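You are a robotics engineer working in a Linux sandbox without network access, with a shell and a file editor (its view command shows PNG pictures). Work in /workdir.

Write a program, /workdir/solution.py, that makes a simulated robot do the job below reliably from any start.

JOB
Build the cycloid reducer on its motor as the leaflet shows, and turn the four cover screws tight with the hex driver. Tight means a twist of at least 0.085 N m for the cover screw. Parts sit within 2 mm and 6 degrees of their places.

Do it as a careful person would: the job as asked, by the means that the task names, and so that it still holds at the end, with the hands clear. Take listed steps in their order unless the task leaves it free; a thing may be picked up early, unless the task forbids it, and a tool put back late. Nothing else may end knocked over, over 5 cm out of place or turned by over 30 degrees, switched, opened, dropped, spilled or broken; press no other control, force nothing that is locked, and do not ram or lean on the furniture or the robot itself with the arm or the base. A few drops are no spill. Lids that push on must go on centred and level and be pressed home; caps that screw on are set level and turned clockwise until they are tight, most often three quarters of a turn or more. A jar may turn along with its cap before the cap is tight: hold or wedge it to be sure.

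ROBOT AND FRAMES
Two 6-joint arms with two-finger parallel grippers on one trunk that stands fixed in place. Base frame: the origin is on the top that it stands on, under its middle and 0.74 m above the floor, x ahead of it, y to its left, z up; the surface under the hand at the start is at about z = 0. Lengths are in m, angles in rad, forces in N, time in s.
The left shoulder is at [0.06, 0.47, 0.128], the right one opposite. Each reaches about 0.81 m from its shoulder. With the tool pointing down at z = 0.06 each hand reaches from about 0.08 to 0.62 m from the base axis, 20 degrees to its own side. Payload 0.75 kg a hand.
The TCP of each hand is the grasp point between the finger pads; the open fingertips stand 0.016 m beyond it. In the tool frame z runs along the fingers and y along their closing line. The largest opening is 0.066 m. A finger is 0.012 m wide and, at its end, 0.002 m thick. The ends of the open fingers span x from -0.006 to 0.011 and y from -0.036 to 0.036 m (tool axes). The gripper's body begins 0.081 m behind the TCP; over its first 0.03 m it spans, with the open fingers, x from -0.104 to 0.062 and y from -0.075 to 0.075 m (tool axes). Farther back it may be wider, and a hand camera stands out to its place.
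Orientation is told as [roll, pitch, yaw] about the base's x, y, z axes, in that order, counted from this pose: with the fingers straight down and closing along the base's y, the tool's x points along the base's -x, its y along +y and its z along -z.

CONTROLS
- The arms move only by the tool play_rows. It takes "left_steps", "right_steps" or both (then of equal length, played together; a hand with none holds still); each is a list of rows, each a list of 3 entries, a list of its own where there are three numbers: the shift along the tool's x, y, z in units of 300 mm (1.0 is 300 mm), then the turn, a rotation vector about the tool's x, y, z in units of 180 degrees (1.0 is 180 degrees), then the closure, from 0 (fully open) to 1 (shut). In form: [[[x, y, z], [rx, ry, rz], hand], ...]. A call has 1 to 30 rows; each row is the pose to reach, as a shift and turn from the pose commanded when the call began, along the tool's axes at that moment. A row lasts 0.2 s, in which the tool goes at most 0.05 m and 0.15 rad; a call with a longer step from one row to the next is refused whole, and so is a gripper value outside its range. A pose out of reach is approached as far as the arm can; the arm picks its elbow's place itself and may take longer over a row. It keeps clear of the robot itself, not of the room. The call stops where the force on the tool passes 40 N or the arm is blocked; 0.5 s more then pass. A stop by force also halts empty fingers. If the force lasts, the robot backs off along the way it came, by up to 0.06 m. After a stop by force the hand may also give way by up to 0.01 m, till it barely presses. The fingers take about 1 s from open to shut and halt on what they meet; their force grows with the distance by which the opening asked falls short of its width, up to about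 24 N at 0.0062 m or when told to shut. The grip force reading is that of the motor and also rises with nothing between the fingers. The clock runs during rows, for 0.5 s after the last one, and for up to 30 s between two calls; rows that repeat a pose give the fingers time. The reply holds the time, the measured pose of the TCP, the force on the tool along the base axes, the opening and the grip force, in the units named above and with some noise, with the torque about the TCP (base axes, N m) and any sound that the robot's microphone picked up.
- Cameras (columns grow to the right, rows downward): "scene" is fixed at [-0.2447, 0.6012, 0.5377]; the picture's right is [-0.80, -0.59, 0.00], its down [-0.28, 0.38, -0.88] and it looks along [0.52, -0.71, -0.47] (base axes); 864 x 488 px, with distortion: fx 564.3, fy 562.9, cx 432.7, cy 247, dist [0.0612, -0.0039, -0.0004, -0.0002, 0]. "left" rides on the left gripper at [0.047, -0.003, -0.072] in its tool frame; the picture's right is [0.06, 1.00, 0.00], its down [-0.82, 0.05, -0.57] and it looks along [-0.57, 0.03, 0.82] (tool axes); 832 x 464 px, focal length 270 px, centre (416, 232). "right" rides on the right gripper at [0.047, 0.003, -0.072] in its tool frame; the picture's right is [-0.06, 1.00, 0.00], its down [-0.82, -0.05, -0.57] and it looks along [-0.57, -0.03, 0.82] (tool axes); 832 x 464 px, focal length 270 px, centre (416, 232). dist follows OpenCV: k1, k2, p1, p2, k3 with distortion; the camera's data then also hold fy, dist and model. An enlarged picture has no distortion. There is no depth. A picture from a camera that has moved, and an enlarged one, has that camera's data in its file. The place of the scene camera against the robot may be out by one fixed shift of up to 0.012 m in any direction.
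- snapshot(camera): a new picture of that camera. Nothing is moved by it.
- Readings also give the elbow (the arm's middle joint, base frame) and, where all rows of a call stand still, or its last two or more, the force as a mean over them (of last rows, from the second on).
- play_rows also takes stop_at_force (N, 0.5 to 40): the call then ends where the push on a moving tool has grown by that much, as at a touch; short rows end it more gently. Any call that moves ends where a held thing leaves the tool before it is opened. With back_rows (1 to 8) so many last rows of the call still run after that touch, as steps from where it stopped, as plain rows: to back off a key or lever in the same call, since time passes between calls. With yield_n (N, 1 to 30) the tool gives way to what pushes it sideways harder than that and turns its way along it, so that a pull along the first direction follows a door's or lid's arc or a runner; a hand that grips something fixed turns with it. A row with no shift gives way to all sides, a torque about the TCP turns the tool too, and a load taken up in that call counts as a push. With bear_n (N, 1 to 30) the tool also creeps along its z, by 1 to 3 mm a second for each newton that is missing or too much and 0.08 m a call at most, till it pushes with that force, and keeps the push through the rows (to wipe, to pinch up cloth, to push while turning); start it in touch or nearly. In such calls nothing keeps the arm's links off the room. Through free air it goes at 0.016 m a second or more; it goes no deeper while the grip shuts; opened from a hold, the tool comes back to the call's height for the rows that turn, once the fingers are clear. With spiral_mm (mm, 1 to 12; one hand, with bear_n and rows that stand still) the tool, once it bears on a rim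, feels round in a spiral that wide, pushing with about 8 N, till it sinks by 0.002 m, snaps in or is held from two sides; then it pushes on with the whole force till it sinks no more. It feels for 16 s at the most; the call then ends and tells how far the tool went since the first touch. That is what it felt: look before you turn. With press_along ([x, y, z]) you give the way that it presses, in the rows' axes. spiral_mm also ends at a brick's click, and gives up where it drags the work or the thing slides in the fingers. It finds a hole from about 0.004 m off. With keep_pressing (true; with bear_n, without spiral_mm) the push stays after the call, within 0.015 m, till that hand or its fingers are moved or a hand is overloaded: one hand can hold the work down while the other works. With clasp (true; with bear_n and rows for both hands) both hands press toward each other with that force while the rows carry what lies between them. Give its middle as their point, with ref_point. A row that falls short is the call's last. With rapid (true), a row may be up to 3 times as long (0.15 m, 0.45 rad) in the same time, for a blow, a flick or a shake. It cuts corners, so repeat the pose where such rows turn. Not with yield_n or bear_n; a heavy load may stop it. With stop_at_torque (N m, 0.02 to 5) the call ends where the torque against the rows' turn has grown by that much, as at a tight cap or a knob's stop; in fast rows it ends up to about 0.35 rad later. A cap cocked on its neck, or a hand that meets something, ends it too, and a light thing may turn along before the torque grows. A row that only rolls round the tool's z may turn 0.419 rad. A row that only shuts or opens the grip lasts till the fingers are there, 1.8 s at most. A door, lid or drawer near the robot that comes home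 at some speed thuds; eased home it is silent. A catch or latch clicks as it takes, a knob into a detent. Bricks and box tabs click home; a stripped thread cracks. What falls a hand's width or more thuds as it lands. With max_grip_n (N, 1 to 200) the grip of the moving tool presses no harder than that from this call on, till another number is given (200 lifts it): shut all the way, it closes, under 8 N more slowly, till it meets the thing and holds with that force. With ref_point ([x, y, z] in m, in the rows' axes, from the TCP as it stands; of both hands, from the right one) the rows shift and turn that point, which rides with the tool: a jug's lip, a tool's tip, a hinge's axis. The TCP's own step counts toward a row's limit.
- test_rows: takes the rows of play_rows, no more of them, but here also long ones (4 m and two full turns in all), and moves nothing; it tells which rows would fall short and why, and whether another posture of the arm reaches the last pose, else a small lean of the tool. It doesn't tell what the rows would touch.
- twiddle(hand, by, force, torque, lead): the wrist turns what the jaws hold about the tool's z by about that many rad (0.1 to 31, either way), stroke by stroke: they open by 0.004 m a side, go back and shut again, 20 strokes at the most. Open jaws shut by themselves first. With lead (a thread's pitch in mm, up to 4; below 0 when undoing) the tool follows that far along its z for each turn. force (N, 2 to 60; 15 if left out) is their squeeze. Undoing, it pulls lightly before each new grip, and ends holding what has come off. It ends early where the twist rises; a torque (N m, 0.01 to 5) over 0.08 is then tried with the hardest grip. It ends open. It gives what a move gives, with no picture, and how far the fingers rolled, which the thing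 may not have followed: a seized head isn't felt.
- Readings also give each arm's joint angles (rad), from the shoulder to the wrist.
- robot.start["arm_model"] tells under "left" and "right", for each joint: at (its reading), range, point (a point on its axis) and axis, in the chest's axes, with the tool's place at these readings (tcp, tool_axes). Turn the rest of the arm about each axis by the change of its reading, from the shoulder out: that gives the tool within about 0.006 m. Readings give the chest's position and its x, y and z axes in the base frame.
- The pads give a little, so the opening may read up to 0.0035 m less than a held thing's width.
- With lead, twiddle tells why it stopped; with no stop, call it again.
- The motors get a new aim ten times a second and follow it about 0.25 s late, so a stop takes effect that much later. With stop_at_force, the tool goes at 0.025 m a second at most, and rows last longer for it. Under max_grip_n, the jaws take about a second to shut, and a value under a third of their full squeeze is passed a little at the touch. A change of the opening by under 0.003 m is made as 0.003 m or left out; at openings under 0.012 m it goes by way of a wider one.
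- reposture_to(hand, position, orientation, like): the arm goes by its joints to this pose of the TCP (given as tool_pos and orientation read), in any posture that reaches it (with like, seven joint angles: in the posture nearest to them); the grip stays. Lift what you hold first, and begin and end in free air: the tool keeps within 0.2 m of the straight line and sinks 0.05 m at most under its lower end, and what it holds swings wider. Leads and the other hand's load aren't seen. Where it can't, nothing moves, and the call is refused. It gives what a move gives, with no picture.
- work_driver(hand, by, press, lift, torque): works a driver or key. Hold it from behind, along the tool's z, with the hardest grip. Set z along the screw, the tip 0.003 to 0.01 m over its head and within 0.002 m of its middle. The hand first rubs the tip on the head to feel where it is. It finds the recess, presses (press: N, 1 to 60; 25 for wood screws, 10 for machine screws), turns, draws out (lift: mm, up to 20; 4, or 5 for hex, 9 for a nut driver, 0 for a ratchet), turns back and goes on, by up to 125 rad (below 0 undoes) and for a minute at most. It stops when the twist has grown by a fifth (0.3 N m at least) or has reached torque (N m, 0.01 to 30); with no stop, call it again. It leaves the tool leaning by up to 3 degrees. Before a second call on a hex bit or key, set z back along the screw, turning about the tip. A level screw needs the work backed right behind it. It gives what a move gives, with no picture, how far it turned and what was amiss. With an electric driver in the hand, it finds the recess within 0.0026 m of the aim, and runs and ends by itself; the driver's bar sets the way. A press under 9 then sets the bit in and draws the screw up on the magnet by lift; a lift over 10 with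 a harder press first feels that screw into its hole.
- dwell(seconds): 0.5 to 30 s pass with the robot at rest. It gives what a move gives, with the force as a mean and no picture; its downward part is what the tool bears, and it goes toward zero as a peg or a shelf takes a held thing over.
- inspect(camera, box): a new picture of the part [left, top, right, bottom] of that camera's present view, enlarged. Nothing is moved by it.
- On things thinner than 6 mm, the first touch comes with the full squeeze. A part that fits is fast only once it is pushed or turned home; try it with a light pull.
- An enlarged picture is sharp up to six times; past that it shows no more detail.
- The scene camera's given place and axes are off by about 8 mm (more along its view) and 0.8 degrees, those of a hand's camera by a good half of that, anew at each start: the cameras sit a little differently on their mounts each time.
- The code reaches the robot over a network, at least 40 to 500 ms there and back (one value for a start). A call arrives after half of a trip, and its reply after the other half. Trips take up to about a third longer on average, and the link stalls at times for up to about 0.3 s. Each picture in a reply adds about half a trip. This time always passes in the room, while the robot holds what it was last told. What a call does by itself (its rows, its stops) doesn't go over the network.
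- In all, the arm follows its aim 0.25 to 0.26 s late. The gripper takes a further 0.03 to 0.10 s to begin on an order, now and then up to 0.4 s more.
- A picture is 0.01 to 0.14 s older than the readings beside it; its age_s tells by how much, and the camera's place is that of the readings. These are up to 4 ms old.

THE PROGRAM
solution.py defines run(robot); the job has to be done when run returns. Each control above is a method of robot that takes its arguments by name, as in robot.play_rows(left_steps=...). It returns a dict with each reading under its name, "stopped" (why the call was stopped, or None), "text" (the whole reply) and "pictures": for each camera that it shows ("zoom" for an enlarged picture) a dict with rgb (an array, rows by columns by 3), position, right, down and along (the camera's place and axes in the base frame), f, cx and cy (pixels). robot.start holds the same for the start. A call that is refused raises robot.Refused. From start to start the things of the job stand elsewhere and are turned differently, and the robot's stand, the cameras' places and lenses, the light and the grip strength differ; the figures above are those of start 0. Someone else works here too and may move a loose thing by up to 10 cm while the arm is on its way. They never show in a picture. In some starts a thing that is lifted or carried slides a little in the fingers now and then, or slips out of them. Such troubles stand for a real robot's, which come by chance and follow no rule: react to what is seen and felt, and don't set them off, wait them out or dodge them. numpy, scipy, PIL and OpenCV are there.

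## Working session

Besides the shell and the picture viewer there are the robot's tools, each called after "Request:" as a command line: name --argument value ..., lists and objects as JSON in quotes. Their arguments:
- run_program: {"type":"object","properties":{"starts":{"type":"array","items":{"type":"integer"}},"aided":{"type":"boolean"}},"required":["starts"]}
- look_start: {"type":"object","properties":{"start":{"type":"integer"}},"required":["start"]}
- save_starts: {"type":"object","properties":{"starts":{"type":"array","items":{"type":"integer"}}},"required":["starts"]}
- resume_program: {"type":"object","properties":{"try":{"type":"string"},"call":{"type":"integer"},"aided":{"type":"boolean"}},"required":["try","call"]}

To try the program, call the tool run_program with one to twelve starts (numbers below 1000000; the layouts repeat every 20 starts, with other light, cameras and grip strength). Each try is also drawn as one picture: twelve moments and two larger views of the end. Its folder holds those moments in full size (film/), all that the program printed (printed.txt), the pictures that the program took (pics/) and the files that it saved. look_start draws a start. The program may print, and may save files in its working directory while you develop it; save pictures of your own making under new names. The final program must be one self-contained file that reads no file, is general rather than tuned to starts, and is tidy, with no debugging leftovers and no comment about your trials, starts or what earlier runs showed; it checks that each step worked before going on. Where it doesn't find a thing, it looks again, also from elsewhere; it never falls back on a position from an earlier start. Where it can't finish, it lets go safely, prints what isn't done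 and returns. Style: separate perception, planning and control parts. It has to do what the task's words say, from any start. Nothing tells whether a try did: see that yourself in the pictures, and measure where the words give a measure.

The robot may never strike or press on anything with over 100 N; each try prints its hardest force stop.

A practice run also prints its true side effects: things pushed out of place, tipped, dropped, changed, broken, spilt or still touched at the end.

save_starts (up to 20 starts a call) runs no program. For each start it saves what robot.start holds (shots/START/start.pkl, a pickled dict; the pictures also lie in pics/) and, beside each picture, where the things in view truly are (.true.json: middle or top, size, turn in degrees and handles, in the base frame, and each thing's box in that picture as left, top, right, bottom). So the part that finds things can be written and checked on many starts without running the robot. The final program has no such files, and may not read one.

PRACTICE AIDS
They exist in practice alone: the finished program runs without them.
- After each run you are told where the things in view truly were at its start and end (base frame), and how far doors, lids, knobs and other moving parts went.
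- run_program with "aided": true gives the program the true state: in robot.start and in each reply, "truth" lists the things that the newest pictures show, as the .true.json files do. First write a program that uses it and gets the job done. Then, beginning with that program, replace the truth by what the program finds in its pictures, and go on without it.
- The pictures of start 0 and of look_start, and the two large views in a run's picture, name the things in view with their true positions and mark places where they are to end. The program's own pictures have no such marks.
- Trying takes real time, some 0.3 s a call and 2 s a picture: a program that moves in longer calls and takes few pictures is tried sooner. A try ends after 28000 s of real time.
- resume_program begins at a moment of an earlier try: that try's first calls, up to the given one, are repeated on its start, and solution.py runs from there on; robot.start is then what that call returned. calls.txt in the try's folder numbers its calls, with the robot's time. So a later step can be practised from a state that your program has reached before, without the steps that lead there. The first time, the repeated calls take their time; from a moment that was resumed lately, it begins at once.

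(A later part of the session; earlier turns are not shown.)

```bash
cd /workdir && cat src/b_vision.py src/c1_parts.py
```

```text
# ======================================================================================
# Perception: pictures, edge models and their fit
# ======================================================================================


class View:
    """One picture, with the pose of its camera (x right, y down, z along the view)."""

    def __init__(self, picture):
        self.rgb = picture["rgb"]
        self.height, self.width = self.rgb.shape[:2]
        self.f = float(picture["f"])
        self.middle = np.array([picture["cx"], picture["cy"]], float)
        left, _, right = np.linalg.svd(np.column_stack([picture[k] for k in ("right", "down", "along")]))
        self.camera = pose(picture["position"], left @ right)
        self.blocked = np.zeros((self.height, self.width), np.uint8)
        self._blurred = {}

    def pixels(self, in_camera):
        return self.middle + self.f * in_camera[..., :2] / np.maximum(in_camera[..., 2:], 1e-4)

    def project(self, points):
        return self.pixels(apply(inverse(self.camera), points))

    def ray(self, pixels):
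        flat = (np.asarray(pixels, float) - self.middle) / self.f
        return np.concatenate([flat, np.ones_like(flat[..., :1])], -1) @ self.camera[:3, :3].T

    def on_level(self, pixels, height):
        """Where the rays through pixels meet the level plane at this height."""
        ray, eye = self.ray(pixels), self.camera[:3, 3]
        return eye + ray * (height - eye[2]) / np.minimum(ray[..., 2:], -1e-3)

    def shows(self, pixels, margin=3):
        x, y = np.atleast_2d(pixels).T
        inside = (x > margin) & (x < self.width - margin) & (y > margin) & (y < self.height - margin)
        inside[inside] = self.blocked[y[inside].astype(int), x[inside].astype(int)] == 0
        return inside

    def block(self, pixels, grow=0):
        """Leaves the convex hull of these pixels out of all fits."""
        hull = cv2.convexHull(np.clip(pixels, -2e4, 2e4).astype(np.int32))
        cv2.fillConvexPoly(self.blocked, hull, 1)
        if grow >= 1:
            cv2.polylines(self.blocked, [hull], True, 1, int(2 * grow))

    def colours(self):
        return colour_masks(self)

    def blurred(self, sigma):
        key = round(2 * math.log2(sigma))
        if key not in self._blurred:
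            tone = np.sqrt(self.rgb.astype(np.float32) + 12) * 22
            self._blurred[key] = cv2.GaussianBlur(tone, (0, 0), 2 ** (key / 2))
        return self._blurred[key]

    def sample(self, pixels, sigma=0.7):
        at = (pixels - 0.5).astype(np.float32)
        return cv2.remap(self.blurred(sigma), at[..., 0], at[..., 1], cv2.INTER_LINEAR, borderMode=cv2.BORDER_REPLICATE)


class Shape:
    """The edges of a thing in its own frame, and upright cylinders that may hide them.  Given in mm.

    Its edges are true within rough.  Of a black thing only the outline shows.
    """

    def __init__(self, spacing=1.0, rough=0.3, black=False):
        self.spacing, self.rough, self.black = spacing, rough, black
        self.points, self.tangents = np.zeros((0, 3)), np.zeros((0, 3))
        self.walls, self.solids = [], []

    def path(self, corners):
        corners = np.asarray(corners, float)
        run = np.r_[0, np.cumsum(np.linalg.norm(np.diff(corners, axis=0), axis=1))]
        count = max(2, round(run[-1] / self.spacing))
        at = (np.arange(count) + 0.5) * run[-1] / count
        points, ahead, behind = (np.column_stack([np.interp(at + step, run, c) for c in corners.T])
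                                 for step in (0, 0.2, -0.2))
        self.points = np.vstack([self.points, points * MM])
        self.tangents = np.vstack([self.tangents, (ahead - behind) / 0.4])
        return self

    def ring(self, radius, z, at=(0, 0), arc=(0, 2 * math.pi)):
        angles = np.linspace(*arc, 121)
        return self.path(np.column_stack([at[0] + radius * np.cos(angles), at[1] + radius * np.sin(angles),
                                          np.full(121, z)]))

    def solid(self, radius, low, high, at=(0, 0)):
        self.solids.append(np.array([*at, radius, low, high]) * MM)
        return self

    def cylinder(self, radius, low, high, at=(0, 0)):
        self.walls.append(np.array([*at, radius, low, high]) * MM)
        return self.solid(radius, low, high, at)

    def add(self, other, placement):
        """Takes in another shape that stands upright at this pose."""
        self.points = np.vstack([self.points, apply(placement, other.points)])
        self.tangents = np.vstack([self.tangents, other.tangents @ placement[:3, :3].T])
        for mine, theirs in ((self.walls, other.walls), (self.solids, other.solids)):
            for x, y, radius, low, high in theirs:
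                foot = apply(placement, [x, y, low])
                mine.append(np.array([foot[0], foot[1], radius, foot[2], foot[2] + high - low]))
        return self

    def hides(self, points, eye):
        """For each point, whether a solid lies between it and the eye (one for all, or one for each)."""
        if not self.solids or not len(points):
            return np.zeros(len(points), bool)
        x, y, radius, low, high = np.array(self.solids).T[:, :, None]
        slack = 0.1 * MM
        way = eye - points
        rise = np.where(np.abs(way[:, 2]) < 1e-9, 1e-9, way[:, 2])
        a, b = (low + slack - points[:, 2]) / rise, (high - slack - points[:, 2]) / rise
        enter, leave = np.maximum(np.minimum(a, b), 0), np.minimum(np.maximum(a, b), 1)
        dx, dy = points[:, 0] - x, points[:, 1] - y
        nearest = -(dx * way[:, 0] + dy * way[:, 1]) / (way[:, 0] ** 2 + way[:, 1] ** 2 + 1e-12)
        nearest = np.minimum(np.maximum(nearest, enter), leave)
        gap = np.hypot(dx + nearest * way[:, 0], dy + nearest * way[:, 1])
        return ((leave > enter) & (gap < radius - slack)).any(0)

    def edges(self, eye):
        """Points and tangents of the edges and outlines that an eye at this place can see."""
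        points, tangents = [self.points], [self.tangents]
        for x, y, radius, low, high in self.walls:
            way = eye[:2] - (x, y)
            if norm(way) > 1.5 * radius:
                heights = np.arange(low + 0.7 * MM, high - 0.4 * MM, self.spacing * MM)
                for side in (-1, 1):
                    rim = (x, y, 0) + radius * level(heading(way) + side * math.acos(radius / norm(way)))
                    points.append(rim + heights[:, None] * UP)
                    tangents.append(np.tile(UP, (len(heights), 1)))
        points, tangents = np.vstack(points), np.vstack(tangents)
        seen = ~self.hides(points, eye)
        if self.black:
            seen &= ~self.hides(points, 2 * points - eye)
        return points[seen], tangents[seen]


def visible_edges(view, shape, placement):
    """The shape's edge points that the view shows, with their pixels and normals."""
    local = inverse(view.camera) @ placement
    points, tangents = shape.edges(inverse(local)[:3, 3])
    pixels = view.pixels(apply(local, points))
    seen = view.shows(pixels) & (apply(local, points)[:, 2] > 0.02)
    points, pixels = points[seen], pixels[seen]
    along = view.pixels(apply(local, points + 0.1 * MM * tangents[seen])) - pixels
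    along /= np.linalg.norm(along, axis=1, keepdims=True) + 1e-12
    return points, pixels, along[:, ::-1] * (-1, 1)


def nearest_edges(view, pixels, normals, reach):
    """For each pixel, how far along its normal the likeliest edge lies (nan where there is none)."""
    step = max(0.7, reach / 5)
    offsets = np.arange(-7, 8) * step
    line = pixels[:, None] + offsets[:, None] * normals[:, None]
    along = (normals[:, ::-1] * (-1.5, 1.5))[:, None]
    profile = sum(view.sample(line + k * along, step) for k in (-1, 0, 1)) / 3
    slope = np.linalg.norm(profile[:, 2:] - profile[:, :-2], axis=2)
    before, here, after = slope[:, :-2], slope[:, 1:-1], slope[:, 2:]
    offsets = offsets[2:-2]
    peak = (here >= before) & (here > after) & (here > 5)
    merit = peak * np.sqrt(here) * np.exp(-(offsets / reach) ** 2)
    pick = np.arange(len(pixels)), merit.argmax(1)
    fine = 0.5 * (before[pick] - after[pick]) / np.minimum(before[pick] - 2 * here[pick] + after[pick], -1e-6)
    return np.where(merit[pick] > 0, offsets[pick[1]] + step * fine, np.nan)


class Fit:
    """A fitted pose, the share of its edges that were found, and the information in it (own frame)."""

    def __init__(self, placement, share=0.0, count=0, information=None):
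        self.pose, self.share, self.count = placement, share, count
        self.information = np.zeros((6, 6)) if information is None else information


def fit_edges(views, shape, start, spread, reaches=(2.0, 1.4, 1.0, 0.7, 0.5, 0.35, 0.3), frame=None):
    """Moves the shape from start till its edges lie on those in the views.

    spread tells how far it may shift along, and turn about, the axes of a frame (by default those of the base);
    reaches are the distances (mm) over which the edges are sought, round by round.
    """
    placement, local = start, inverse(pose(start[:3, 3]) if frame is None else frame) @ start
    turn = local[:3, :3]
    scaled = np.block([[turn, np.cross(local[:3, 3], turn.T).T], [0 * turn, turn]]) / np.array(spread)[:, None]
    stiffness = scaled.T @ scaled
    for reach in reaches:
        rows, gaps, noises, count = [], [], [], 0
        for view in views:
            points, pixels, normals = visible_edges(view, shape, placement)
            if not len(points):
                continue
            local = inverse(view.camera) @ placement
            in_camera = apply(local, points)
            per_mm = view.f * MM / np.median(in_camera[:, 2])
            found = nearest_edges(view, pixels, normals, max(reach * per_mm, 1.6))
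            slant = -(normals * in_camera[:, :2]).sum(1) / in_camera[:, 2]
            pull = (np.column_stack([normals, slant]) * view.f / in_camera[:, 2:]) @ local[:3, :3]
            keep = ~np.isnan(found)
            rows.append(np.hstack([pull, np.cross(points, pull)])[keep])
            gaps.append(found[keep])
            noises.append(np.full(keep.sum(), max(reach * per_mm / 3.5, 0.45)))
            count += len(points)
        if sum(map(len, gaps)) < 10:
            return Fit(placement)
        noise = np.concatenate(noises)
        rows, gaps = np.vstack(rows) / noise[:, None], np.concatenate(gaps) / noise
        strayed, step = pose_twist(inverse(start) @ placement), np.zeros(6)
        for width in (3.0, 2.0, 1.5, 1.0, 1.0, 1.0):
            weight = 0.15 / (1 + ((gaps - rows @ step) / width) ** 2)
            information = rows.T @ (rows * weight[:, None])
            step = np.linalg.solve(information + stiffness, rows.T @ (weight * gaps) - stiffness @ strayed)
        placement = placement @ twist_pose(step)
    return Fit(placement, float((np.abs(gaps - rows @ step) < 1.6).sum() / count), count, information)


def search_edges(view, shape, guesses, reach, grain, keep, level):
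    """The best few poses among the guesses, each slid across the view by up to reach."""
    eye = view.camera[:3, 3]
    depth = apply(inverse(view.camera), guesses[0][:3, 3])[2]
    shrink = max(1.0, grain * view.f / depth)
    size = round(view.width / shrink), round(view.height / shrink)
    small = cv2.resize(view.blurred(0.7), size, interpolation=cv2.INTER_AREA)
    gx, gy = (cv2.Sobel(small, cv2.CV_32F, *order) / 4 for order in ((1, 0), (0, 1)))
    free = cv2.resize(view.blocked, size, interpolation=cv2.INTER_NEAREST) == 0
    slope = np.sqrt((gx * gx + gy * gy).sum(2))
    strength = slope / (slope + 12) * free
    doubled = np.arctan2(2 * (gx * gy).sum(2), (gx * gx - gy * gy).sum(2))
    span = max(1, round(reach * view.f / depth / shrink))
    maps = [np.pad(cv2.GaussianBlur(strength * np.cos(doubled - k * math.pi / 4), (0, 0), 0.7), span)
            for k in range(8)]
    results = []
    for guess in guesses:
        _, pixels, normals = visible_edges(view, shape, guess)
        stride = max(1, len(pixels) // 400)
        cells = (pixels[::stride] * size / (view.width, view.height)).astype(int)
        kinds = np.round(np.arctan2(normals[::stride, 1], normals[::stride, 0]) / (math.pi / 8)).astype(int) % 8
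        score = np.zeros((2 * span + 1, 2 * span + 1), np.float32)
        for (x, y), kind in zip(cells, kinds):
            score += maps[kind][y:y + 2 * span + 1, x:x + 2 * span + 1]
        for _ in range(2):
            y, x = np.unravel_index(score.argmax(), score.shape)
            old = view.project(guess[:3, 3])
            new = old + (np.array([x, y]) - span) * shrink
            place = view.on_level(new, guess[2, 3]) if level else eye + unit(view.ray(new)) * norm(guess[:3, 3] - eye)
            results.append((score[y, x] / (len(cells) + 20), pose(place, guess[:3, :3])))
            score[max(0, y - 2):y + 3, max(0, x - 2):x + 3] = -np.inf
    return [placement for _, placement in sorted(results, key=lambda item: -item[0])[:keep]]


def locate(view, shape, guesses, reach, spread, grain=1.0 * MM, keep=3, frame=None, level=False):
    """Searches round the guesses, at their height if level is set, and returns the best fit."""
    starts = search_edges(view, shape, guesses, reach, grain, keep, level)
    reaches = np.geomspace(2.5 * grain / MM, shape.rough, 8)
    return max((fit_edges([view], shape, start, spread, reaches, frame) for start in starts), key=lambda fit: fit.share)


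# ======================================================================================
# Perception: the parts of the kit.  The motor's frame lies on its plate, x toward the first pin.
# ======================================================================================

PLATE_HEIGHT = 0.060
PINS = [44 * level(k * 2 * math.pi / 7)[:2] for k in range(7)]
POSTS = [np.array([52.0 * a, 52.0 * b]) for a, b in ((1, 1), (-1, 1), (-1, -1), (1, -1))]


def motor_shape():
    shape = Shape(1.3).cylinder(3, 16, 26).ring(3, 26).ring(2, 27).solid(4, 0, 16)
    for turn in range(4):
        shape.path(np.array([[62.75, -44, 0], [62.75, 44, 0]]) @ rot_z(turn * math.pi / 2))
    for at in PINS:
        shape.ring(3, 0, at).cylinder(3, 0, 20, at).ring(3, 20, at).ring(2, 21, at).solid(2, 19, 21, at)
    for at in POSTS:
        shape.cylinder(9, 0, 25.6, at).solid(6.25, 25, 28, at)
        shape.ring(9, 25.6, at).ring(6.25, 28, at).ring(4.1, 29, at).ring(3.1, 28, at)
    return shape


def roller_shape():
    return Shape(0.6).cylinder(7, 0.8, 15.2).ring(7, 0.8).ring(7, 15.2).ring(6.2, 16).ring(4, 16).ring(3.2, 15.2)


def cam_shape():
    """x points from the cam's middle away from its bore."""
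    shape = Shape(0.6).cylinder(12, 0.3, 16.7).ring(12, 0.3).ring(11.9, 17)
    return shape.ring(5.55, 17, (-3, 0), (-2.37, 2.37)).path([[-7, -3.7, 17], [-7, 3.7, 17]])


def disc_shape():
    """x points at a lobe."""
    turn = np.linspace(0, 2 * math.pi, 241)
    middle, outward = (44 * np.exp(1j * turn) + k * 3 * np.exp(7j * turn) for k in (1, 7))
    rim = middle - 7.5 * outward / np.abs(outward)
    shape = Shape(1.2).cylinder(16, 7.6, 15.9).ring(16, 15.9).ring(12.2, 15.9).solid(33.4, 0, 7.6)
    for height in (0, 7.6):
        shape.path(np.column_stack([rim.real, rim.imag, np.full(len(rim), height)]))
    for way in (level(k * math.pi / 3)[:2] for k in range(6)):
        shape.ring(6.55, 7.6, 24.5 * way).solid(10.4, 0, 7.6, 29 * way)
    return shape


def flange_shape():
    """x points at a pin."""
    shape = Shape(1.0).solid(29.7, 16.5, 21.3).ring(29.7, 16.5).ring(29.7, 21.3)
    shape.cylinder(12.45, 21.3, 49).ring(12.45, 49).ring(11.45, 50).ring(4.3, 50)
    for k in range(6):
        at = 24.5 * level(k * math.pi / 3)[:2]
        shape.cylinder(3, 0.5, 16.5, at).ring(3, 0.6, at)
    return shape


def bearing_shape():
    return Shape(1.0).cylinder(21, 0.5, 11.4).ring(21, 11.4).ring(18.6, 12).ring(14.75, 12).ring(12.7, 11.6)


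def cover_shape():
    """The arms lie on the diagonals, as the posts do."""
    shape = Shape(1.5).cylinder(25, 6.7, 19.8).ring(25, 19.9).ring(22.15, 20)
    for at in POSTS:
        way = heading(at)
        shape.ring(3.4, 6.7, at).ring(10.3, 6.7, at, (way - 1.5, way + 1.5))
        for share in np.linspace(0.4, 1, 6):
            shape.solid(10.2, 0, 6.7, share * at)
        for side in (-1, 1):
            shape.path(np.array([[30, side * 12.25, 6.7], [73, side * 10.3, 6.7]]) @ rot_z(-way))
    return shape


def screw_shape():
    """z runs from the tip to the head."""
    shape = Shape(0.4, 0.8, True).cylinder(2.72, 1, 16).solid(2.35, 0, 1).ring(2.35, 0)
    return shape.cylinder(4.85, 16, 21.5).solid(4.6, 21, 21.6).ring(4.85, 16).ring(4.6, 21.6)


def head_shape():
    """What shows of a screw in its hole."""
    return Shape(0.4).cylinder(4.9, 16.2, 21.4).ring(4.9, 21.4).ring(3.28, 22).ring(4.9, 16.2)


def socket_shape():
    """The floor and the scalloped mouth of a screw's socket; x points at a corner."""
    floor = [2.98 * level(k * math.pi / 3) + 18.8 * UP for k in range(7)]
    mouth = [(2.98, 2.58)[k % 2] * level(k * math.pi / 6) + (21.45, 21.1)[k % 2] * UP for k in range(13)]
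    return Shape(0.2).path(floor).path(mouth)


def held_screw_shape():
    """What shows of a screw from as near as the fingers hold it."""
    return head_shape().cylinder(2.75, 0.5, 16).ring(2.75, 0.5)


def driver_shape():
    """z runs from the tip to the handle, x through a corner of the handle and of the bit."""
    shape = Shape(1.0).solid(13.1, 67.5, 122).solid(8.1, 61, 125.6).solid(5.6, 52.4, 61).solid(2.3, 1, 52.4)
    corners = np.array([level(k * math.pi / 3) for k in range(7)])
    outline = [(6.9, 52.4), (9.0, 61.1), (15.3, 67.7), (15.3, 122.6), (11.0, 126)]
    for radius, height in outline[:1] + outline[2:]:
        shape.path(radius * corners + height * UP)
    for corner in corners[:6]:
        shape.path([radius * corner + height * UP for radius, height in outline[:-1]])
        shape.path([2.8 * corner + height * UP for height in (0.8, 51)])
    return shape.add(Shape(0.2).path(2.8 * corners), pose())


def slab(low, high, radius, half=(0, 0), at=(0, 0), turn=0.0):
    """An upright block with rounded corners, from mm: its middle as a pose, its half sizes and its rounding."""
    return pose(np.array([*at, (low + high) / 2]) * MM, rot_z(turn)), np.array([*half, (high - low) / 2]) * MM, radius * MM


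def slab_points(slabs):
    """Points on the lower and upper rims of these slabs."""
    rim = np.array([level(k * math.pi / 6) for k in range(12)]).round(9)
    return np.vstack([apply(middle, rim * radius + np.sign(rim) * half * (share, share, 0) + end * half * UP)
                      for middle, half, radius in slabs for end in (-1, 1)
                      for share in ((1, 0.75, 0.5) if half[0] else (1,))])


class Kind:
    """What is known of one kind of part; lengths are given in mm and angles in degrees.

    period is the turn after which it looks the same (0 for a round thing).  The fingers take it where it is
    width across: a standing one with their tips at floor, a lying one at hold.  tilts are those at which it rests.
    """

    def __init__(self, name, count, shape, slabs, period, width, floor, hold=0, tilts=(0,)):
        self.name, self.count, self.shape, self.slabs, self.period = name, count, shape, slabs, period * DEG
        self.width, self.floor, self.hold, self.tilts = width * MM, floor * MM, hold * MM, np.array(tilts) * DEG
        self.points = slab_points(slabs)
        self.height = self.points[:, 2].max()
        self.middle = self.height / 2 * UP
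        self.size = np.linalg.norm(self.points - self.middle, axis=1).max()
        self.grain = 0.6 * MM if self.size < 0.025 else 1.2 * MM

    def resting(self, place, yaw, tilt):
        """Its pose with its middle over a place on a level surface."""
        rotation = rot_z(yaw) @ rot_y(tilt)
        lowest = (self.points @ rotation.T)[:, 2].min()
        return pose(place - (rotation @ self.middle) * (1, 1, 0) - lowest * UP, rotation)

    def turns(self):
        """The turns about its axis that make no difference."""
        return [pose(rotation=rot_z(turn)) for turn in np.arange(0, 6.2, self.period or 15 * DEG)]


ROLLER = Kind("roller", 7, roller_shape(), [slab(0, 16, 7)], 0, 14, 4.5, 11, (0, 90))
CAM = Kind("cam", 1, cam_shape(), [slab(0, 17, 12)], 360, 24, 6, 12)
DISC = Kind("disc", 1, disc_shape(), [slab(0, 7.6, 39.5), slab(0, 16.6, 16)], 60, 32, 9.6)
FLANGE = Kind("flange", 1, flange_shape(), [slab(0, 21.3, 30), slab(0, 50, 12.5)], 60, 25, 31, 40)
BEARING = Kind("bearing", 1, bearing_shape(), [slab(0, 12, 21)], 0, 42, 3)
COVER = Kind("cover", 1, cover_shape(), [slab(0, 6.8, 11.5, (72.5, 0), turn=k * math.pi / 4) for k in (1, 3)]
             + [slab(0, 6.8, 27.5), slab(0, 20, 25)], 90, 50, 9.5)
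SCREW = Kind("screw", 4, screw_shape(), [slab(0.5, 16, 3), slab(16, 22, 5)], 0, 10, 16.8, 18.4, (81.5, 180))
DRIVER = Kind("driver", 1, driver_shape(), [slab(0, 55, 3), slab(52, 66, 9), slab(66, 126, 15.4)], 60, 26.7, 76, 86)
PARTS = [ROLLER, CAM, DISC, FLANGE, BEARING, COVER, SCREW]
```

```bash
cd /workdir && cat src/d_chain.py src/d_chain2.py src/e1_plan.py; cat u41.py
```

```text
# ======================================================================================
# Planning: the arm's chain of joints
# ======================================================================================


class Chain:
    """Base, shoulder, elbow, forearm roll, wrist pitch and spin, signed as they are read."""

    UPPER, FORE, HAND, BEND = 0.30585, 0.30, 0.1997, 0.196
    LOW = np.array([-3.054, -1.815, 0.035, -3.054, -1.833, -3.054])
    HIGH = np.array([3.054, 1.222, 3.107, 3.054, 2.199, 3.054])
    GIVE = np.array([0, 10.9, 10.5, 40.6, 14.9, 0]) * 1e-3
    FRICTION = np.array([2.4, 3.3, 6.7, 3.1, 3.4, 2.7]) * 1e-3
    LOAD_FRICTION = np.array([0, 0.56, 0.07, 0.2, 0.2, 0])

    def __init__(self, side):
        self.outward = 1 if side == "left" else -1
        self.shoulder = np.array([0.06, 0.47 * self.outward, 0.128])
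        self.signs = np.array([-self.outward, 1, 1, -self.outward, 1, -self.outward])
        self.swivel, self.offsets, self.tip = 0.0, np.zeros(6), np.zeros(6)

    def frames(self, angles):
        """The hand's pose, and a point on each joint's axis with the direction of that axis."""
        q = np.asarray(angles) * self.signs
        base = rot_z(q[0])
        fore = base @ rot_y(q[1] + q[2])
        rolled = fore @ rot_z(q[3])
        hand = rolled @ rot_y(q[4]) @ rot_z(q[5])
        elbow = self.shoulder + self.UPPER * (base @ rot_y(q[1] + self.BEND))[:, 2]
        wrist = elbow + self.FORE * fore[:, 2]
        points = np.array([self.shoulder, self.shoulder, elbow, wrist, wrist, wrist])
        axes = np.array([UP, base[:, 1], base[:, 1], fore[:, 2], rolled[:, 1], hand[:, 2]]) * self.signs[:, None]
        return pose(wrist + self.HAND * hand[:, 2], hand), points, axes

    def hand(self, angles):
        return self.frames(angles)[0]

    def command(self, angles, senses=0.0, press=0.0, point=(0, 0, 0)):
        """The pose to command so that the soft joints come to these angles, moving in these senses (-1 to 1),
        while this point of the hand presses straight down with a force (N)."""
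        hand, points, axes = self.frames(angles)
        levers = hand[:3, 3] - points + 1.89 * (points[3] - points) - press / 2.3 * (apply(hand, point) - points)
        levers[:2] += 1.82 * (points[2] - points[:2])
        sag = self.GIVE * np.cross(axes, levers)[:, 2]
        return self.hand(angles + sag + senses * (self.FRICTION + self.LOAD_FRICTION * np.abs(sag)))

    def angles(self, hand):
        """The joint angles for a pose of the hand, elbow up; None beyond the arm's length."""
        wrist = hand[:3, 3] - self.HAND * hand[:3, 2] - self.shoulder
        bend = (wrist @ wrist - self.UPPER ** 2 - self.FORE ** 2) / (2 * self.UPPER * self.FORE)
        if abs(bend) >= 1:
            return None
        bend, base = math.acos(bend), heading(wrist)
        lean = math.atan2(math.hypot(*wrist[:2]), wrist[2])
        lean -= math.atan2(self.FORE * math.sin(bend), self.UPPER + self.FORE * math.cos(bend))
        rest = (rot_z(base) @ rot_y(lean + bend)).T @ hand[:3, :3]
        return self.signs * [base, lean - self.BEND, bend + self.BEND, math.atan2(rest[1, 2], rest[0, 2]),
                             math.acos(min(1.0, rest[2, 2])), math.atan2(rest[2, 1], -rest[2, 0])]

    def true_frames(self, angles):
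        """The frames as they really are at these readings: the arm is off by a swivel about the trunk,
        by an offset in each joint and by a twist at the fingertips."""
        hand, points, axes = self.frames(angles + self.offsets)
        swivel = rot_z(self.swivel)
        return pose(rotation=swivel) @ hand @ twist_pose(self.tip), points @ swivel.T, axes @ swivel.T

    def true_hand(self, angles):
        return self.true_frames(angles)[0]

    def reach(self, hand):
        """The readings at which the fingers really have this pose; None where they can't."""
        angles = self.angles(pose(rotation=rot_z(-self.swivel)) @ hand @ inverse(twist_pose(self.tip)))
        return None if angles is None else angles - self.offsets


class Calibration:
    """Finds both arms' errors, and the motor's place, from the views that they had of it."""

    ARM_SPREAD = np.r_[np.array([1.5, 1.0, 1.0, 1.0, 3.0, 3.0, 3.0]) * DEG, [0.7 * MM] * 3, [0.25 * DEG] * 3]
    VIEW_SPREAD = np.r_[[0.25 * MM] * 3, [0.1 * DEG] * 3]

    def __init__(self, chains):
        self.chains, self.sightings, self.motor = chains, [], None

    def count(self, chain):
        return sum(sighting[0] is chain for sighting in self.sightings)

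    def add(self, chain, angles, fit):
        """Takes in a fit of the motor that was made with the arm at these angles."""
        if self.motor is None:
            self.motor = pose([*fit.pose[:2, 3], PLATE_HEIGHT], rot_z(heading(fit.pose[:3, 0])))
        spread = np.linalg.inv(fit.information + np.eye(6)) + np.diag(self.VIEW_SPREAD ** 2)
        self.sightings.append((chain, angles, inverse(chain.true_hand(angles)) @ fit.pose, np.linalg.inv(spread)))
        for width in (1e4, 100, 30, 12):
            self.refine(width)

    def refine(self, width):
        """One step of least squares, in which views that miss by much more than width count for little."""
        stiffness = np.r_[np.tile(self.ARM_SPREAD ** -2.0, 2), 1, 1, 1]
        values = np.concatenate([np.r_[c.swivel, c.offsets, c.tip] for c in self.chains] + [np.zeros(3)])
        matrix, pull = np.diag(stiffness), stiffness * values
        turn = self.motor[:3, :3]
        for chain, angles, in_hand, information in self.sightings:
            hand, points, axes = chain.true_frames(angles)
            seen = hand @ in_hand
            miss = pose_twist(inverse(self.motor) @ seen)
            points, axes = np.vstack([0 * UP, points, [hand[:3, 3]] * 3]), np.vstack([UP, axes, hand[:3, :3].T])
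            turns = np.hstack([np.cross(axes, seen[:3, 3] - points) @ turn, axes @ turn])
            shifts = np.hstack([hand[:3, :3].T @ turn, np.zeros((3, 3))])
            rows, first = np.zeros((29, 6)), 13 * self.chains.index(chain)
            rows[first:first + 13] = np.vstack([turns[:7], shifts, turns[7:]])
            rows[26:] = -np.eye(6)[[0, 1, 5]]
            weighted = rows @ information / (1 + miss @ information @ miss / width)
            matrix += weighted @ rows.T
            pull += weighted @ miss
        values -= np.linalg.solve(matrix, pull)
        for chain, errors in zip(self.chains, values[:26].reshape(2, 13)):
            chain.swivel, chain.offsets, chain.tip = errors[0], errors[1:7], errors[7:]
        self.motor = self.motor @ pose([*values[26:28], 0], rot_z(values[28]))


# ======================================================================================
# Planning: keeping clear of things
# ======================================================================================


@functools.lru_cache(64)
def hand_spheres(opening):
    """Spheres (x, y, z, radius; hand frame) that fill the gripper at this opening."""
    spheres = []
    for z in (17, 13, 8, 2, -5, -13, -22, -32, -43, -55, -68):
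        back, front, inner, outer = (np.interp(-z, (-17, 8, 50, 81), edge) for edge in (
            (-1.5, -10.5, -25, -25), (8.6, 13.4, 22, 25), (0, 2.5, 5, 5), (1.8, 12.9, 32, 30)))
        spheres += [(x, side * (opening / 2 / MM + y), z, 0 if z > -10 else 3)
                    for x in np.linspace(back, front, 3) for y in (inner, outer) for side in (-1, 1)]
    spheres += [(x, y, -98, 22) for x in (-4, 24) for y in (-60, -30, 0, 30, 60)]
    spheres += [(47, 0, -92, 17), (-80, 0, -125, 35), (-42, 0, -112, 22), (0, 0, -140, 38), (0, 0, -200, 45)]
    return np.array(spheres) * MM


class Obstacles:
    """The bench top and a set of slabs."""

    def __init__(self, slabs):
        self.middles = np.array([middle for middle, _, _ in slabs])
        self.halves = np.array([half for _, half, _ in slabs])
        self.radii = np.array([radius for _, _, radius in slabs])

    def distances(self, points, chosen=slice(None)):
        """From each chosen slab (rows) to each point (columns)."""
        middles = self.middles[chosen]
        beyond = np.abs((points - middles[:, None, :3, 3]) @ middles[:, :3, :3]) - self.halves[chosen, None]
        x, y, up = np.moveaxis(beyond, 2, 0)
        out = np.hypot(np.maximum(x, 0), np.maximum(y, 0)) + np.minimum(np.maximum(x, y), 0) - self.radii[chosen, None]
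        return np.hypot(np.maximum(out, 0), np.maximum(up, 0)) + np.minimum(np.maximum(out, up), 0)

    def gaps(self, points, radii=0.0, bench=True):
        """How much room each of these spheres has, counted up to 0.05 m."""
        middle = points.mean(0)
        near = self.distances(middle[None])[:, 0] < (np.linalg.norm(points - middle, axis=1) + radii).max() + 0.05
        room = self.distances(points, near).min(0, initial=1.0)
        return np.minimum((np.minimum(room, points[:, 2]) if bench else room) - radii, 0.05)

    def hides(self, point, eye):
        return self.distances(point + np.linspace(0, 1, 60)[:, None] ** 2 * (eye - point)).min() < 0

    def support(self, place):
        """The top of the low block that lies under this place, or else the bench."""
        tops = self.middles[:, 2, 3] + self.halves[:, 2]
        under = [top for k, top in enumerate(tops) if top < 0.07 and self.halves[k, 0] > 0
                 and self.distances(np.array([[*place[:2], top - MM]]), [k])[0, 0] < 0]
        return np.array([*place[:2], max(under, default=0.0)])

    def hand_gaps(self, hand, opening):
        spheres = hand_spheres(round(opening, 3))
        return self.gaps(apply(hand, spheres[:, :3]), spheres[:, 3])

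    def arm_gap(self, chain, angles, opening, load=None):
        """The least room of the arm, its hand and the points (hand frame) of what that holds."""
        hand, joints, _ = chain.true_frames(angles)
        forearm = joints[2] + np.linspace(0, 0.85, 6)[:, None] * (joints[3] - joints[2])
        gap = min(self.hand_gaps(hand, opening).min(), self.gaps(forearm, 0.04).min())
        return gap if load is None else min(gap, self.gaps(apply(hand, load)).min())


def strain(chain, angles):
    """0 for an easy posture, growing toward the joints' ends and the singular postures; inf beyond."""
    if angles is None:
        return math.inf
    room = np.r_[angles - chain.LOW, chain.HIGH - angles, angles[4] - 0.15, [angles[2] - chain.BEND - 0.22] * 2]
    return math.inf if room.min() < 0.08 else float(np.sum(np.maximum(1 - room / 0.5, 0) ** 2))


def row_steps(chain, start, goal, shift=0.04, turn=0.12):
    """The joint angles on the straight way from start to goal, at most this shift and turn apart."""
    hands = [chain.hand(start + share * (goal - start)) for share in np.linspace(0, 1, 7)]
    steps = [difference(a, b) for a, b in zip(hands, hands[1:])]
    count = max(1, math.ceil(6 * max(max(norm(step[:3]) / shift, norm(step[3:]) / turn) for step in steps)))
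    return [start + (k + 1) / count * (goal - start) for k in range(count)]


def raised(chain, angles, lift):
    """The posture with the hand lifted, and drawn in toward the shoulder as far as that takes."""
    hand = shifted(chain.hand(angles), lift * UP)
    inward = unit((chain.shoulder - hand[:3, 3]) * (1, 1, 0))
    for pull in np.arange(0, 0.2, 0.01):
        higher = chain.angles(shifted(hand, pull * inward))
        if strain(chain, higher) < math.inf and np.abs(higher - angles).max() < 1.5:
            return higher
    return angles


def plan_route(obstacles, chain, start, goal, opening, load=None):
    """Corners (joint angles) of a clear way from start to goal, or None."""
    ends = [(chain.hand(end)[:3, 3], obstacles.arm_gap(chain, end, opening, load)) for end in (start, goal)]

    @functools.cache
    def shortfall(a, b):
        worst = 0.0
        for angles in row_steps(chain, np.array(a), np.array(b), 0.012, 0.07):
            place = chain.hand(angles)[:3, 3]
            wanted = min([0.022] + [0.8 * gap - 0.001 + 0.25 * norm(place - end) for end, gap in ends])
            worst = max(worst, wanted - obstacles.arm_gap(chain, angles, opening, load))
            if worst > 0.015:
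                break
        return worst

    def length(corners):
        return sum(norm((np.array(b) - a) * (3, 3, 2, 0.7, 1, 0.5)) for a, b in zip(corners, corners[1:]))

    lifts = (0, 0.03, 0.07, 0.12, 0.18)
    firsts, lasts = ({tuple(raised(chain, end, lift) if lift else end) for lift in lifts} for end in (start, goal))
    middles = [[]] + [[tuple(np.r_[base, -0.35, 1.6, 0, 1.6, (start[5] + goal[5]) / 2])]
                      for base in (start[0], goal[0], (start[0] + goal[0]) / 2, 0.5)]
    routes = sorted(([tuple(start), first, *middle, last, tuple(goal)]
                     for first in firsts for last in lasts for middle in middles), key=length)
    for allowed in (0.0, 0.007, 0.014):
        for corners in routes:
            legs = [(a, b) for a, b in zip(corners, corners[1:]) if a != b]
            if all(shortfall(a, b) <= allowed for a, b in legs):
                return [np.array(b) for _, b in legs]
    return None


from dev import *
import glob
hole=Shape(0.3).ring(3.3,0)
for run in sys.argv[1:]:
    fs=sorted(glob.glob(run+'/fits/*.pkl'))
    for f,g in zip(fs,fs[1:]):
        if 'held_screw' in f and 'assembly' in g:
            _,a,kw,S,T=pickle.load(open(f,'rb'));_,b,_,M,_=pickle.load(open(g,'rb'))
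            v,hand=a[0],a[2]
            tip=S[:3,3]
            P=min((apply(M,np.array([*p,32.7])*MM) for p in POSTS),key=lambda p:norm(p-tip))
            v.blocked[:]=0;block_fingers(v,hand,0.0087);v.blocked[:]=0
            v.block(v.project(apply(S,SCREW.points)),4)
            fit=locate(v,hole,[pose(P)],0.003,[0.003,0.003,0.0002]+[0.002]*3,0.3*MM,level=True)
            R=rot_z(heading(hand[:3,1])-math.pi/2)
            sight=angle_between(apply(S,SCREW.height*UP)-v.camera[:3,3],-S[:3,2])/DEG
            tt=[t['tilt'] for t in T if t['name']=='cover screw' and norm(np.array(t['centre'])-apply(S,SCREW.middle))<.015]
            print(f[5:].replace('/fits',''  )[4:16],'hole %.2f/%d'%(fit.share,fit.count),'seen-assembly (hand x,y)',((fit.pose[:3,3]-P)@R*1000)[:2],'sight %.0f'%sight,'tilt fit %.1f'%(angle_between(S[:3,2],UP)/DEG),'true',tt)
```

```bash
cd /workdir && ls runs | tail -40 | tr '\n' ' '; for r in runs/060* runs/063_start123 runs/063_start138; do echo == $r; grep -n -B6 -A12 'STOP' $r/log.txt | grep -v 'held_driver' | cut -c1-260 | head -36; done
```

```text
042_start1 042_start3 042_start5 043_start1 043_start3 043_start5 044_start16 044_start2 044_start4 044_start7 045_start7 046_start7 047_start7 048_start7 049_start7 050_start7 051_start7 052_start7 053_start7 054_start7 055_start7 056_start16 057_start16 058_start16 059_start16 060_start7 061_start7 062_start7 063_start120 063_start121 063_start123 063_start125 063_start126 063_start128 063_start129 063_start130 063_start135 063_start136 063_start137 063_start138 == runs/060_start7
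80-[970 1365s]   153_assembly 0.73/172 [ 0.2  0.3  0.7 -0.4  0.3  0. ]  0.5s
81-[971 1365s]   154_seated_screw 0.81/193 [-0.3 -0.1  3.4  0.  -0.6  0. ] true-err [-3.7 -2.  -0.3] tilt 0 0.1s
82-[971 1365s]  sight -> left 3.4 T [0.103]
83-[976 1372s]  peck yaw 163 ([0]) aim [-0.8  0. ] poised [-0.9 -0.6] tip [-1.7 -0.5 -4. ] in left 3.4 T [0.103] held [-0.1 -0.1 -0.  -0.   0.1  0.2] Q0.09 hy -167
84:[977 1374s]  turn -> 100 tip [-1.8 -0.4 -3.5] STOP Q0.08/-0.4!
85-[979 1378s]  still_resists -> True Q0.08/-0.4!
88-[985 1385s]   157_assembly 0.62/368 [ 0.   0.6  0.7 -0.3  0.4 -0.1]  0.6s
89-[986 1385s]   158_seated_screw 0.81/193 [-0.3 -0.1  2.9  0.1 -0.5  0. ] true-err [-3.7 -1.6 -0.7] tilt 0 0.1s
90-[986 1385s]  sight -> left 2.9 T [0.103]
92-[989 1387s]   160_assembly 0.64/387 [ 0.2  0.3  0.5 -0.3  0.3 -0.1]  0.4s
93-[990 1387s]   161_seated_screw 0.82/193 [-0.2 -0.1  3.1  0.2 -0.4  0. ] true-err [-3.5 -1.9 -0.7] tilt 0 0.1s
94-[990 1387s]  sight -> left 3.1 T [0.103]
95-[995 1395s]  peck yaw 158 ([-4]) aim [-1.  -0.2] poised [ 1.1 -0.6] tip [-1.3 -1.2 -3.5] in left 3.1 T [0.103] held [ 1.7 -5.8  0.3 -4.2 -1.3  3. ] Q0.12 hy -174
96-[996 1398s]  turn -> 97 tip [ 1.2  1.3 -3.7]  Q0.05/0.0
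--
236-[1456 2055s]  peck yaw 160 ([-2]) aim [-1. -1.] poised [-0.1 -0.1] tip [-1.2 -0.8 -3.5] in left -0.4 T [0.099] held [ 1.7 -5.   0.5 -4.  -1.6  0.9] Q0.09 hy -172
237-[1460 2062s]  turn -> 100 tip [ 0.5  0.6 -3.5]  Q0.03/0.0 Q-0.01/0.0 Q0.10/0.0 Q0.22/0.0
239-[1466 2072s]  peck yaw 164 ([0]) aim [-1. -1.] poised [1.  0.8] tip [-1.1 -1.1 -3.5] in left -0.5 T [0.099] held [ 2.9 -7.3  0.9 -5.6 -2.2  1.5] Q0.19 hy -168
240-[1469 2077s]   TEXT play_rows stopped in row 4 (right hand): the torque grew by the amount asked; the commanded pose is now the measured one
241:[1469 2077s]  turn -> 100 tip [ 2.   1.6 -3.5] STOP Q0.30/0.0 Q0.45/0.0 Q-0.01/0.2!
242-[1471 2080s]   TEXT play_rows stopped in row 5 (right hand): the torque grew by the amount asked; the commanded pose is now the measured one
243-[1471 2080s]  still_resists -> True Q0.02/0.2!
247-[1477 2086s]   231_assembly 0.52/721 [-0.1  0.5  0.1 -0.3  0.4 -0.2]  0.5s
248-[1478 2086s]   232_seated_screw 0.88/193 [-0.2 -0.2 -0.8 -0.1 -0.5  0. ] true-err [-3.8 -1.9 -0.8] tilt 0 0.1s
249-[1478 2086s]  sight -> left -0.8 T [0.099]
250-[1478 2086s] stow 
252-[1482 2095s]  234_hole 1.00/71 [ 0.7 -0.5  0.  -0.  -0.   0. ]  0.0s
253-[1482 2095s]  enter_stand seen-rest [ 0.7 -0.5  0. ]
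== runs/063_start123
566-[1427 2497s]  peck yaw 176 ([-2]) aim [-0.4  2. ] poised [-0.1  0.1] tip [-0.6  2.9 -3.7] in left 1.1 T [0.099] held [ 1.5 -1.6 -4.1 -1.5 -1.2 -0. ] Q0.13 hy -155
567-[1435 2511s]  turn -> 52 tip [ 1.3  0.5 -3.5]  Q0.11/0.0 Q0.09/0.0 Q0.04/0.0 Q-0.05/0.0 Q0.06/0.0 Q0.06/0.0 Q0.12/0.0 Q0.14/0.0
569-[1441 2524s]  peck yaw 176 ([-3]) aim [-0.4  2. ] poised [-0.  -0.3] tip [-0.5  2.  -3.3] in left 0.7 T [0.099] held [ 0.8 -1.  -3.8 -1.  -0.7  0.2] Q0.13 hy -156
570-[1446 2533s]   TEXT play_rows stopped in row 3 (right hand): the torque grew by the amount asked; the commanded pose is now the measured one
571:[1446 2533s]  turn -> 52 tip [ 0.6  0.3 -3. ] STOP Q0.10/0.0 Q0.09/0.0 Q0.22/0.0 Q0.28/0.0 Q-0.02/0.0!
572-[1448 2537s]   TEXT play_rows stopped in row 6 (right hand): the torque grew by the amount asked; the commanded pose is now the measured one
573-[1448 2537s]  still_resists -> True Q-0.05/0.0!
578-[1453 2545s] TROUBLE Trouble('the driver does not lie in the fingers as it should')
579-[1454 2548s] tighten ===== 4 left
580-[1454 2548s]  stow 
583-[1457 2556s] TROUBLE Trouble('the driver does not lie in the fingers as it should')
== runs/063_start138
493-[1287 1830s]  turn -> 55 tip [ 0.7  0.8 -3.7]  Q0.12/0.0 Q0.14/0.0 Q0.07/0.0 Q-0.01/0.0 Q0.07/0.0 Q0.11/0.0 Q0.07/0.0 Q0.12/0.0
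495-[1293 1841s]  peck yaw 178 ([-2]) aim [ 0.4 -0.2] poised [0.2 0.2] tip [ 1.  -0.9 -3.3] in left 0.1 T [0.099] held [-0.2 -3.2 -0.2 -2.7 -0.2 -0.5] Q0.15 hy -153
496-[1301 1853s]  turn -> 55 tip [ 1.2  0.1 -3.6]  Q0.14/0.0 Q0.10/0.0 Q0.04/0.0 Q0.04/0.0 Q0.05/0.0 Q0.06/0.0 Q0.10/0.0 Q0.09/0.0
498-[1307 1864s]  peck yaw 178 ([-1]) aim [ 0.4 -0.2] poised [-0.4  0. ] tip [ 0.5 -0.6 -3.4] in left -0.2 T [0.099] held [ 0.2 -3.  -0.  -2.4 -0.4 -0.5] Q0.16 hy -153
499:[1311 1871s]  turn -> 55 tip [ 0.7  0.3 -3.6] STOP Q0.11/0.0 Q0.26/0.0 Q0.31/0.0 Q0.39/0.0!
500-[1313 1873s]   TEXT play_rows stopped in row 5 (right hand): the torque grew by the amount asked; the commanded pose is now the measured one
501-[1313 1873s]  still_resists -> True Q-0.04/0.0!
506-[1318 1881s] TROUBLE Trouble('the driver does not lie in the fingers as it should')
507-[1319 1883s] tighten ===== 4 left
508-[1319 1883s]  stow 
511-[1322 1891s] TROUBLE Trouble('the driver does not lie in the fingers as it should')
```

```bash
cd /workdir && grep -n -i 'left the tool\|thud\|crack' runs/0[456]*/log.txt | cut -c1-220 | head -20; grep -c . runs/063*/log.txt; grep -h TROUBLE runs/063*/log.txt | sed 's/.*Trouble//' | sort | uniq -c | sort -rn | head -20
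```

```text
runs/063_start136/log.txt:271:[706 988s]  TEXT play_rows heard: thud
runs/063_start120/log.txt:328
runs/063_start121/log.txt:8
runs/063_start123/log.txt:603
runs/063_start125/log.txt:992
runs/063_start126/log.txt:413
runs/063_start128/log.txt:213
runs/063_start129/log.txt:364
runs/063_start130/log.txt:20
runs/063_start135/log.txt:4
runs/063_start136/log.txt:305
runs/063_start137/log.txt:310
runs/063_start138/log.txt:543
     15 ('the driver does not lie in the fingers as it should')
     14 ('no way to bring the screw to its seat')
      8 ('no clear view of [0.29, 0.02]')
      8 ('no clear view of [0.27, -0.03]')
      6 ('the driver is not under the fingers')
      6 ("a screw's head is not to be seen")
      5 ('the screw is not where it was seen')
      5 ('the screw is not on its seat')
      3 ('the roller is not where it was seen')
      2 ('the screw does not go in')
      2 ('the bearing is not on its seat')
      1 ('the screw is not under the fingers')
      1 ('the fingers missed the screw')
      1 ('the fingers met something above the screw')
```

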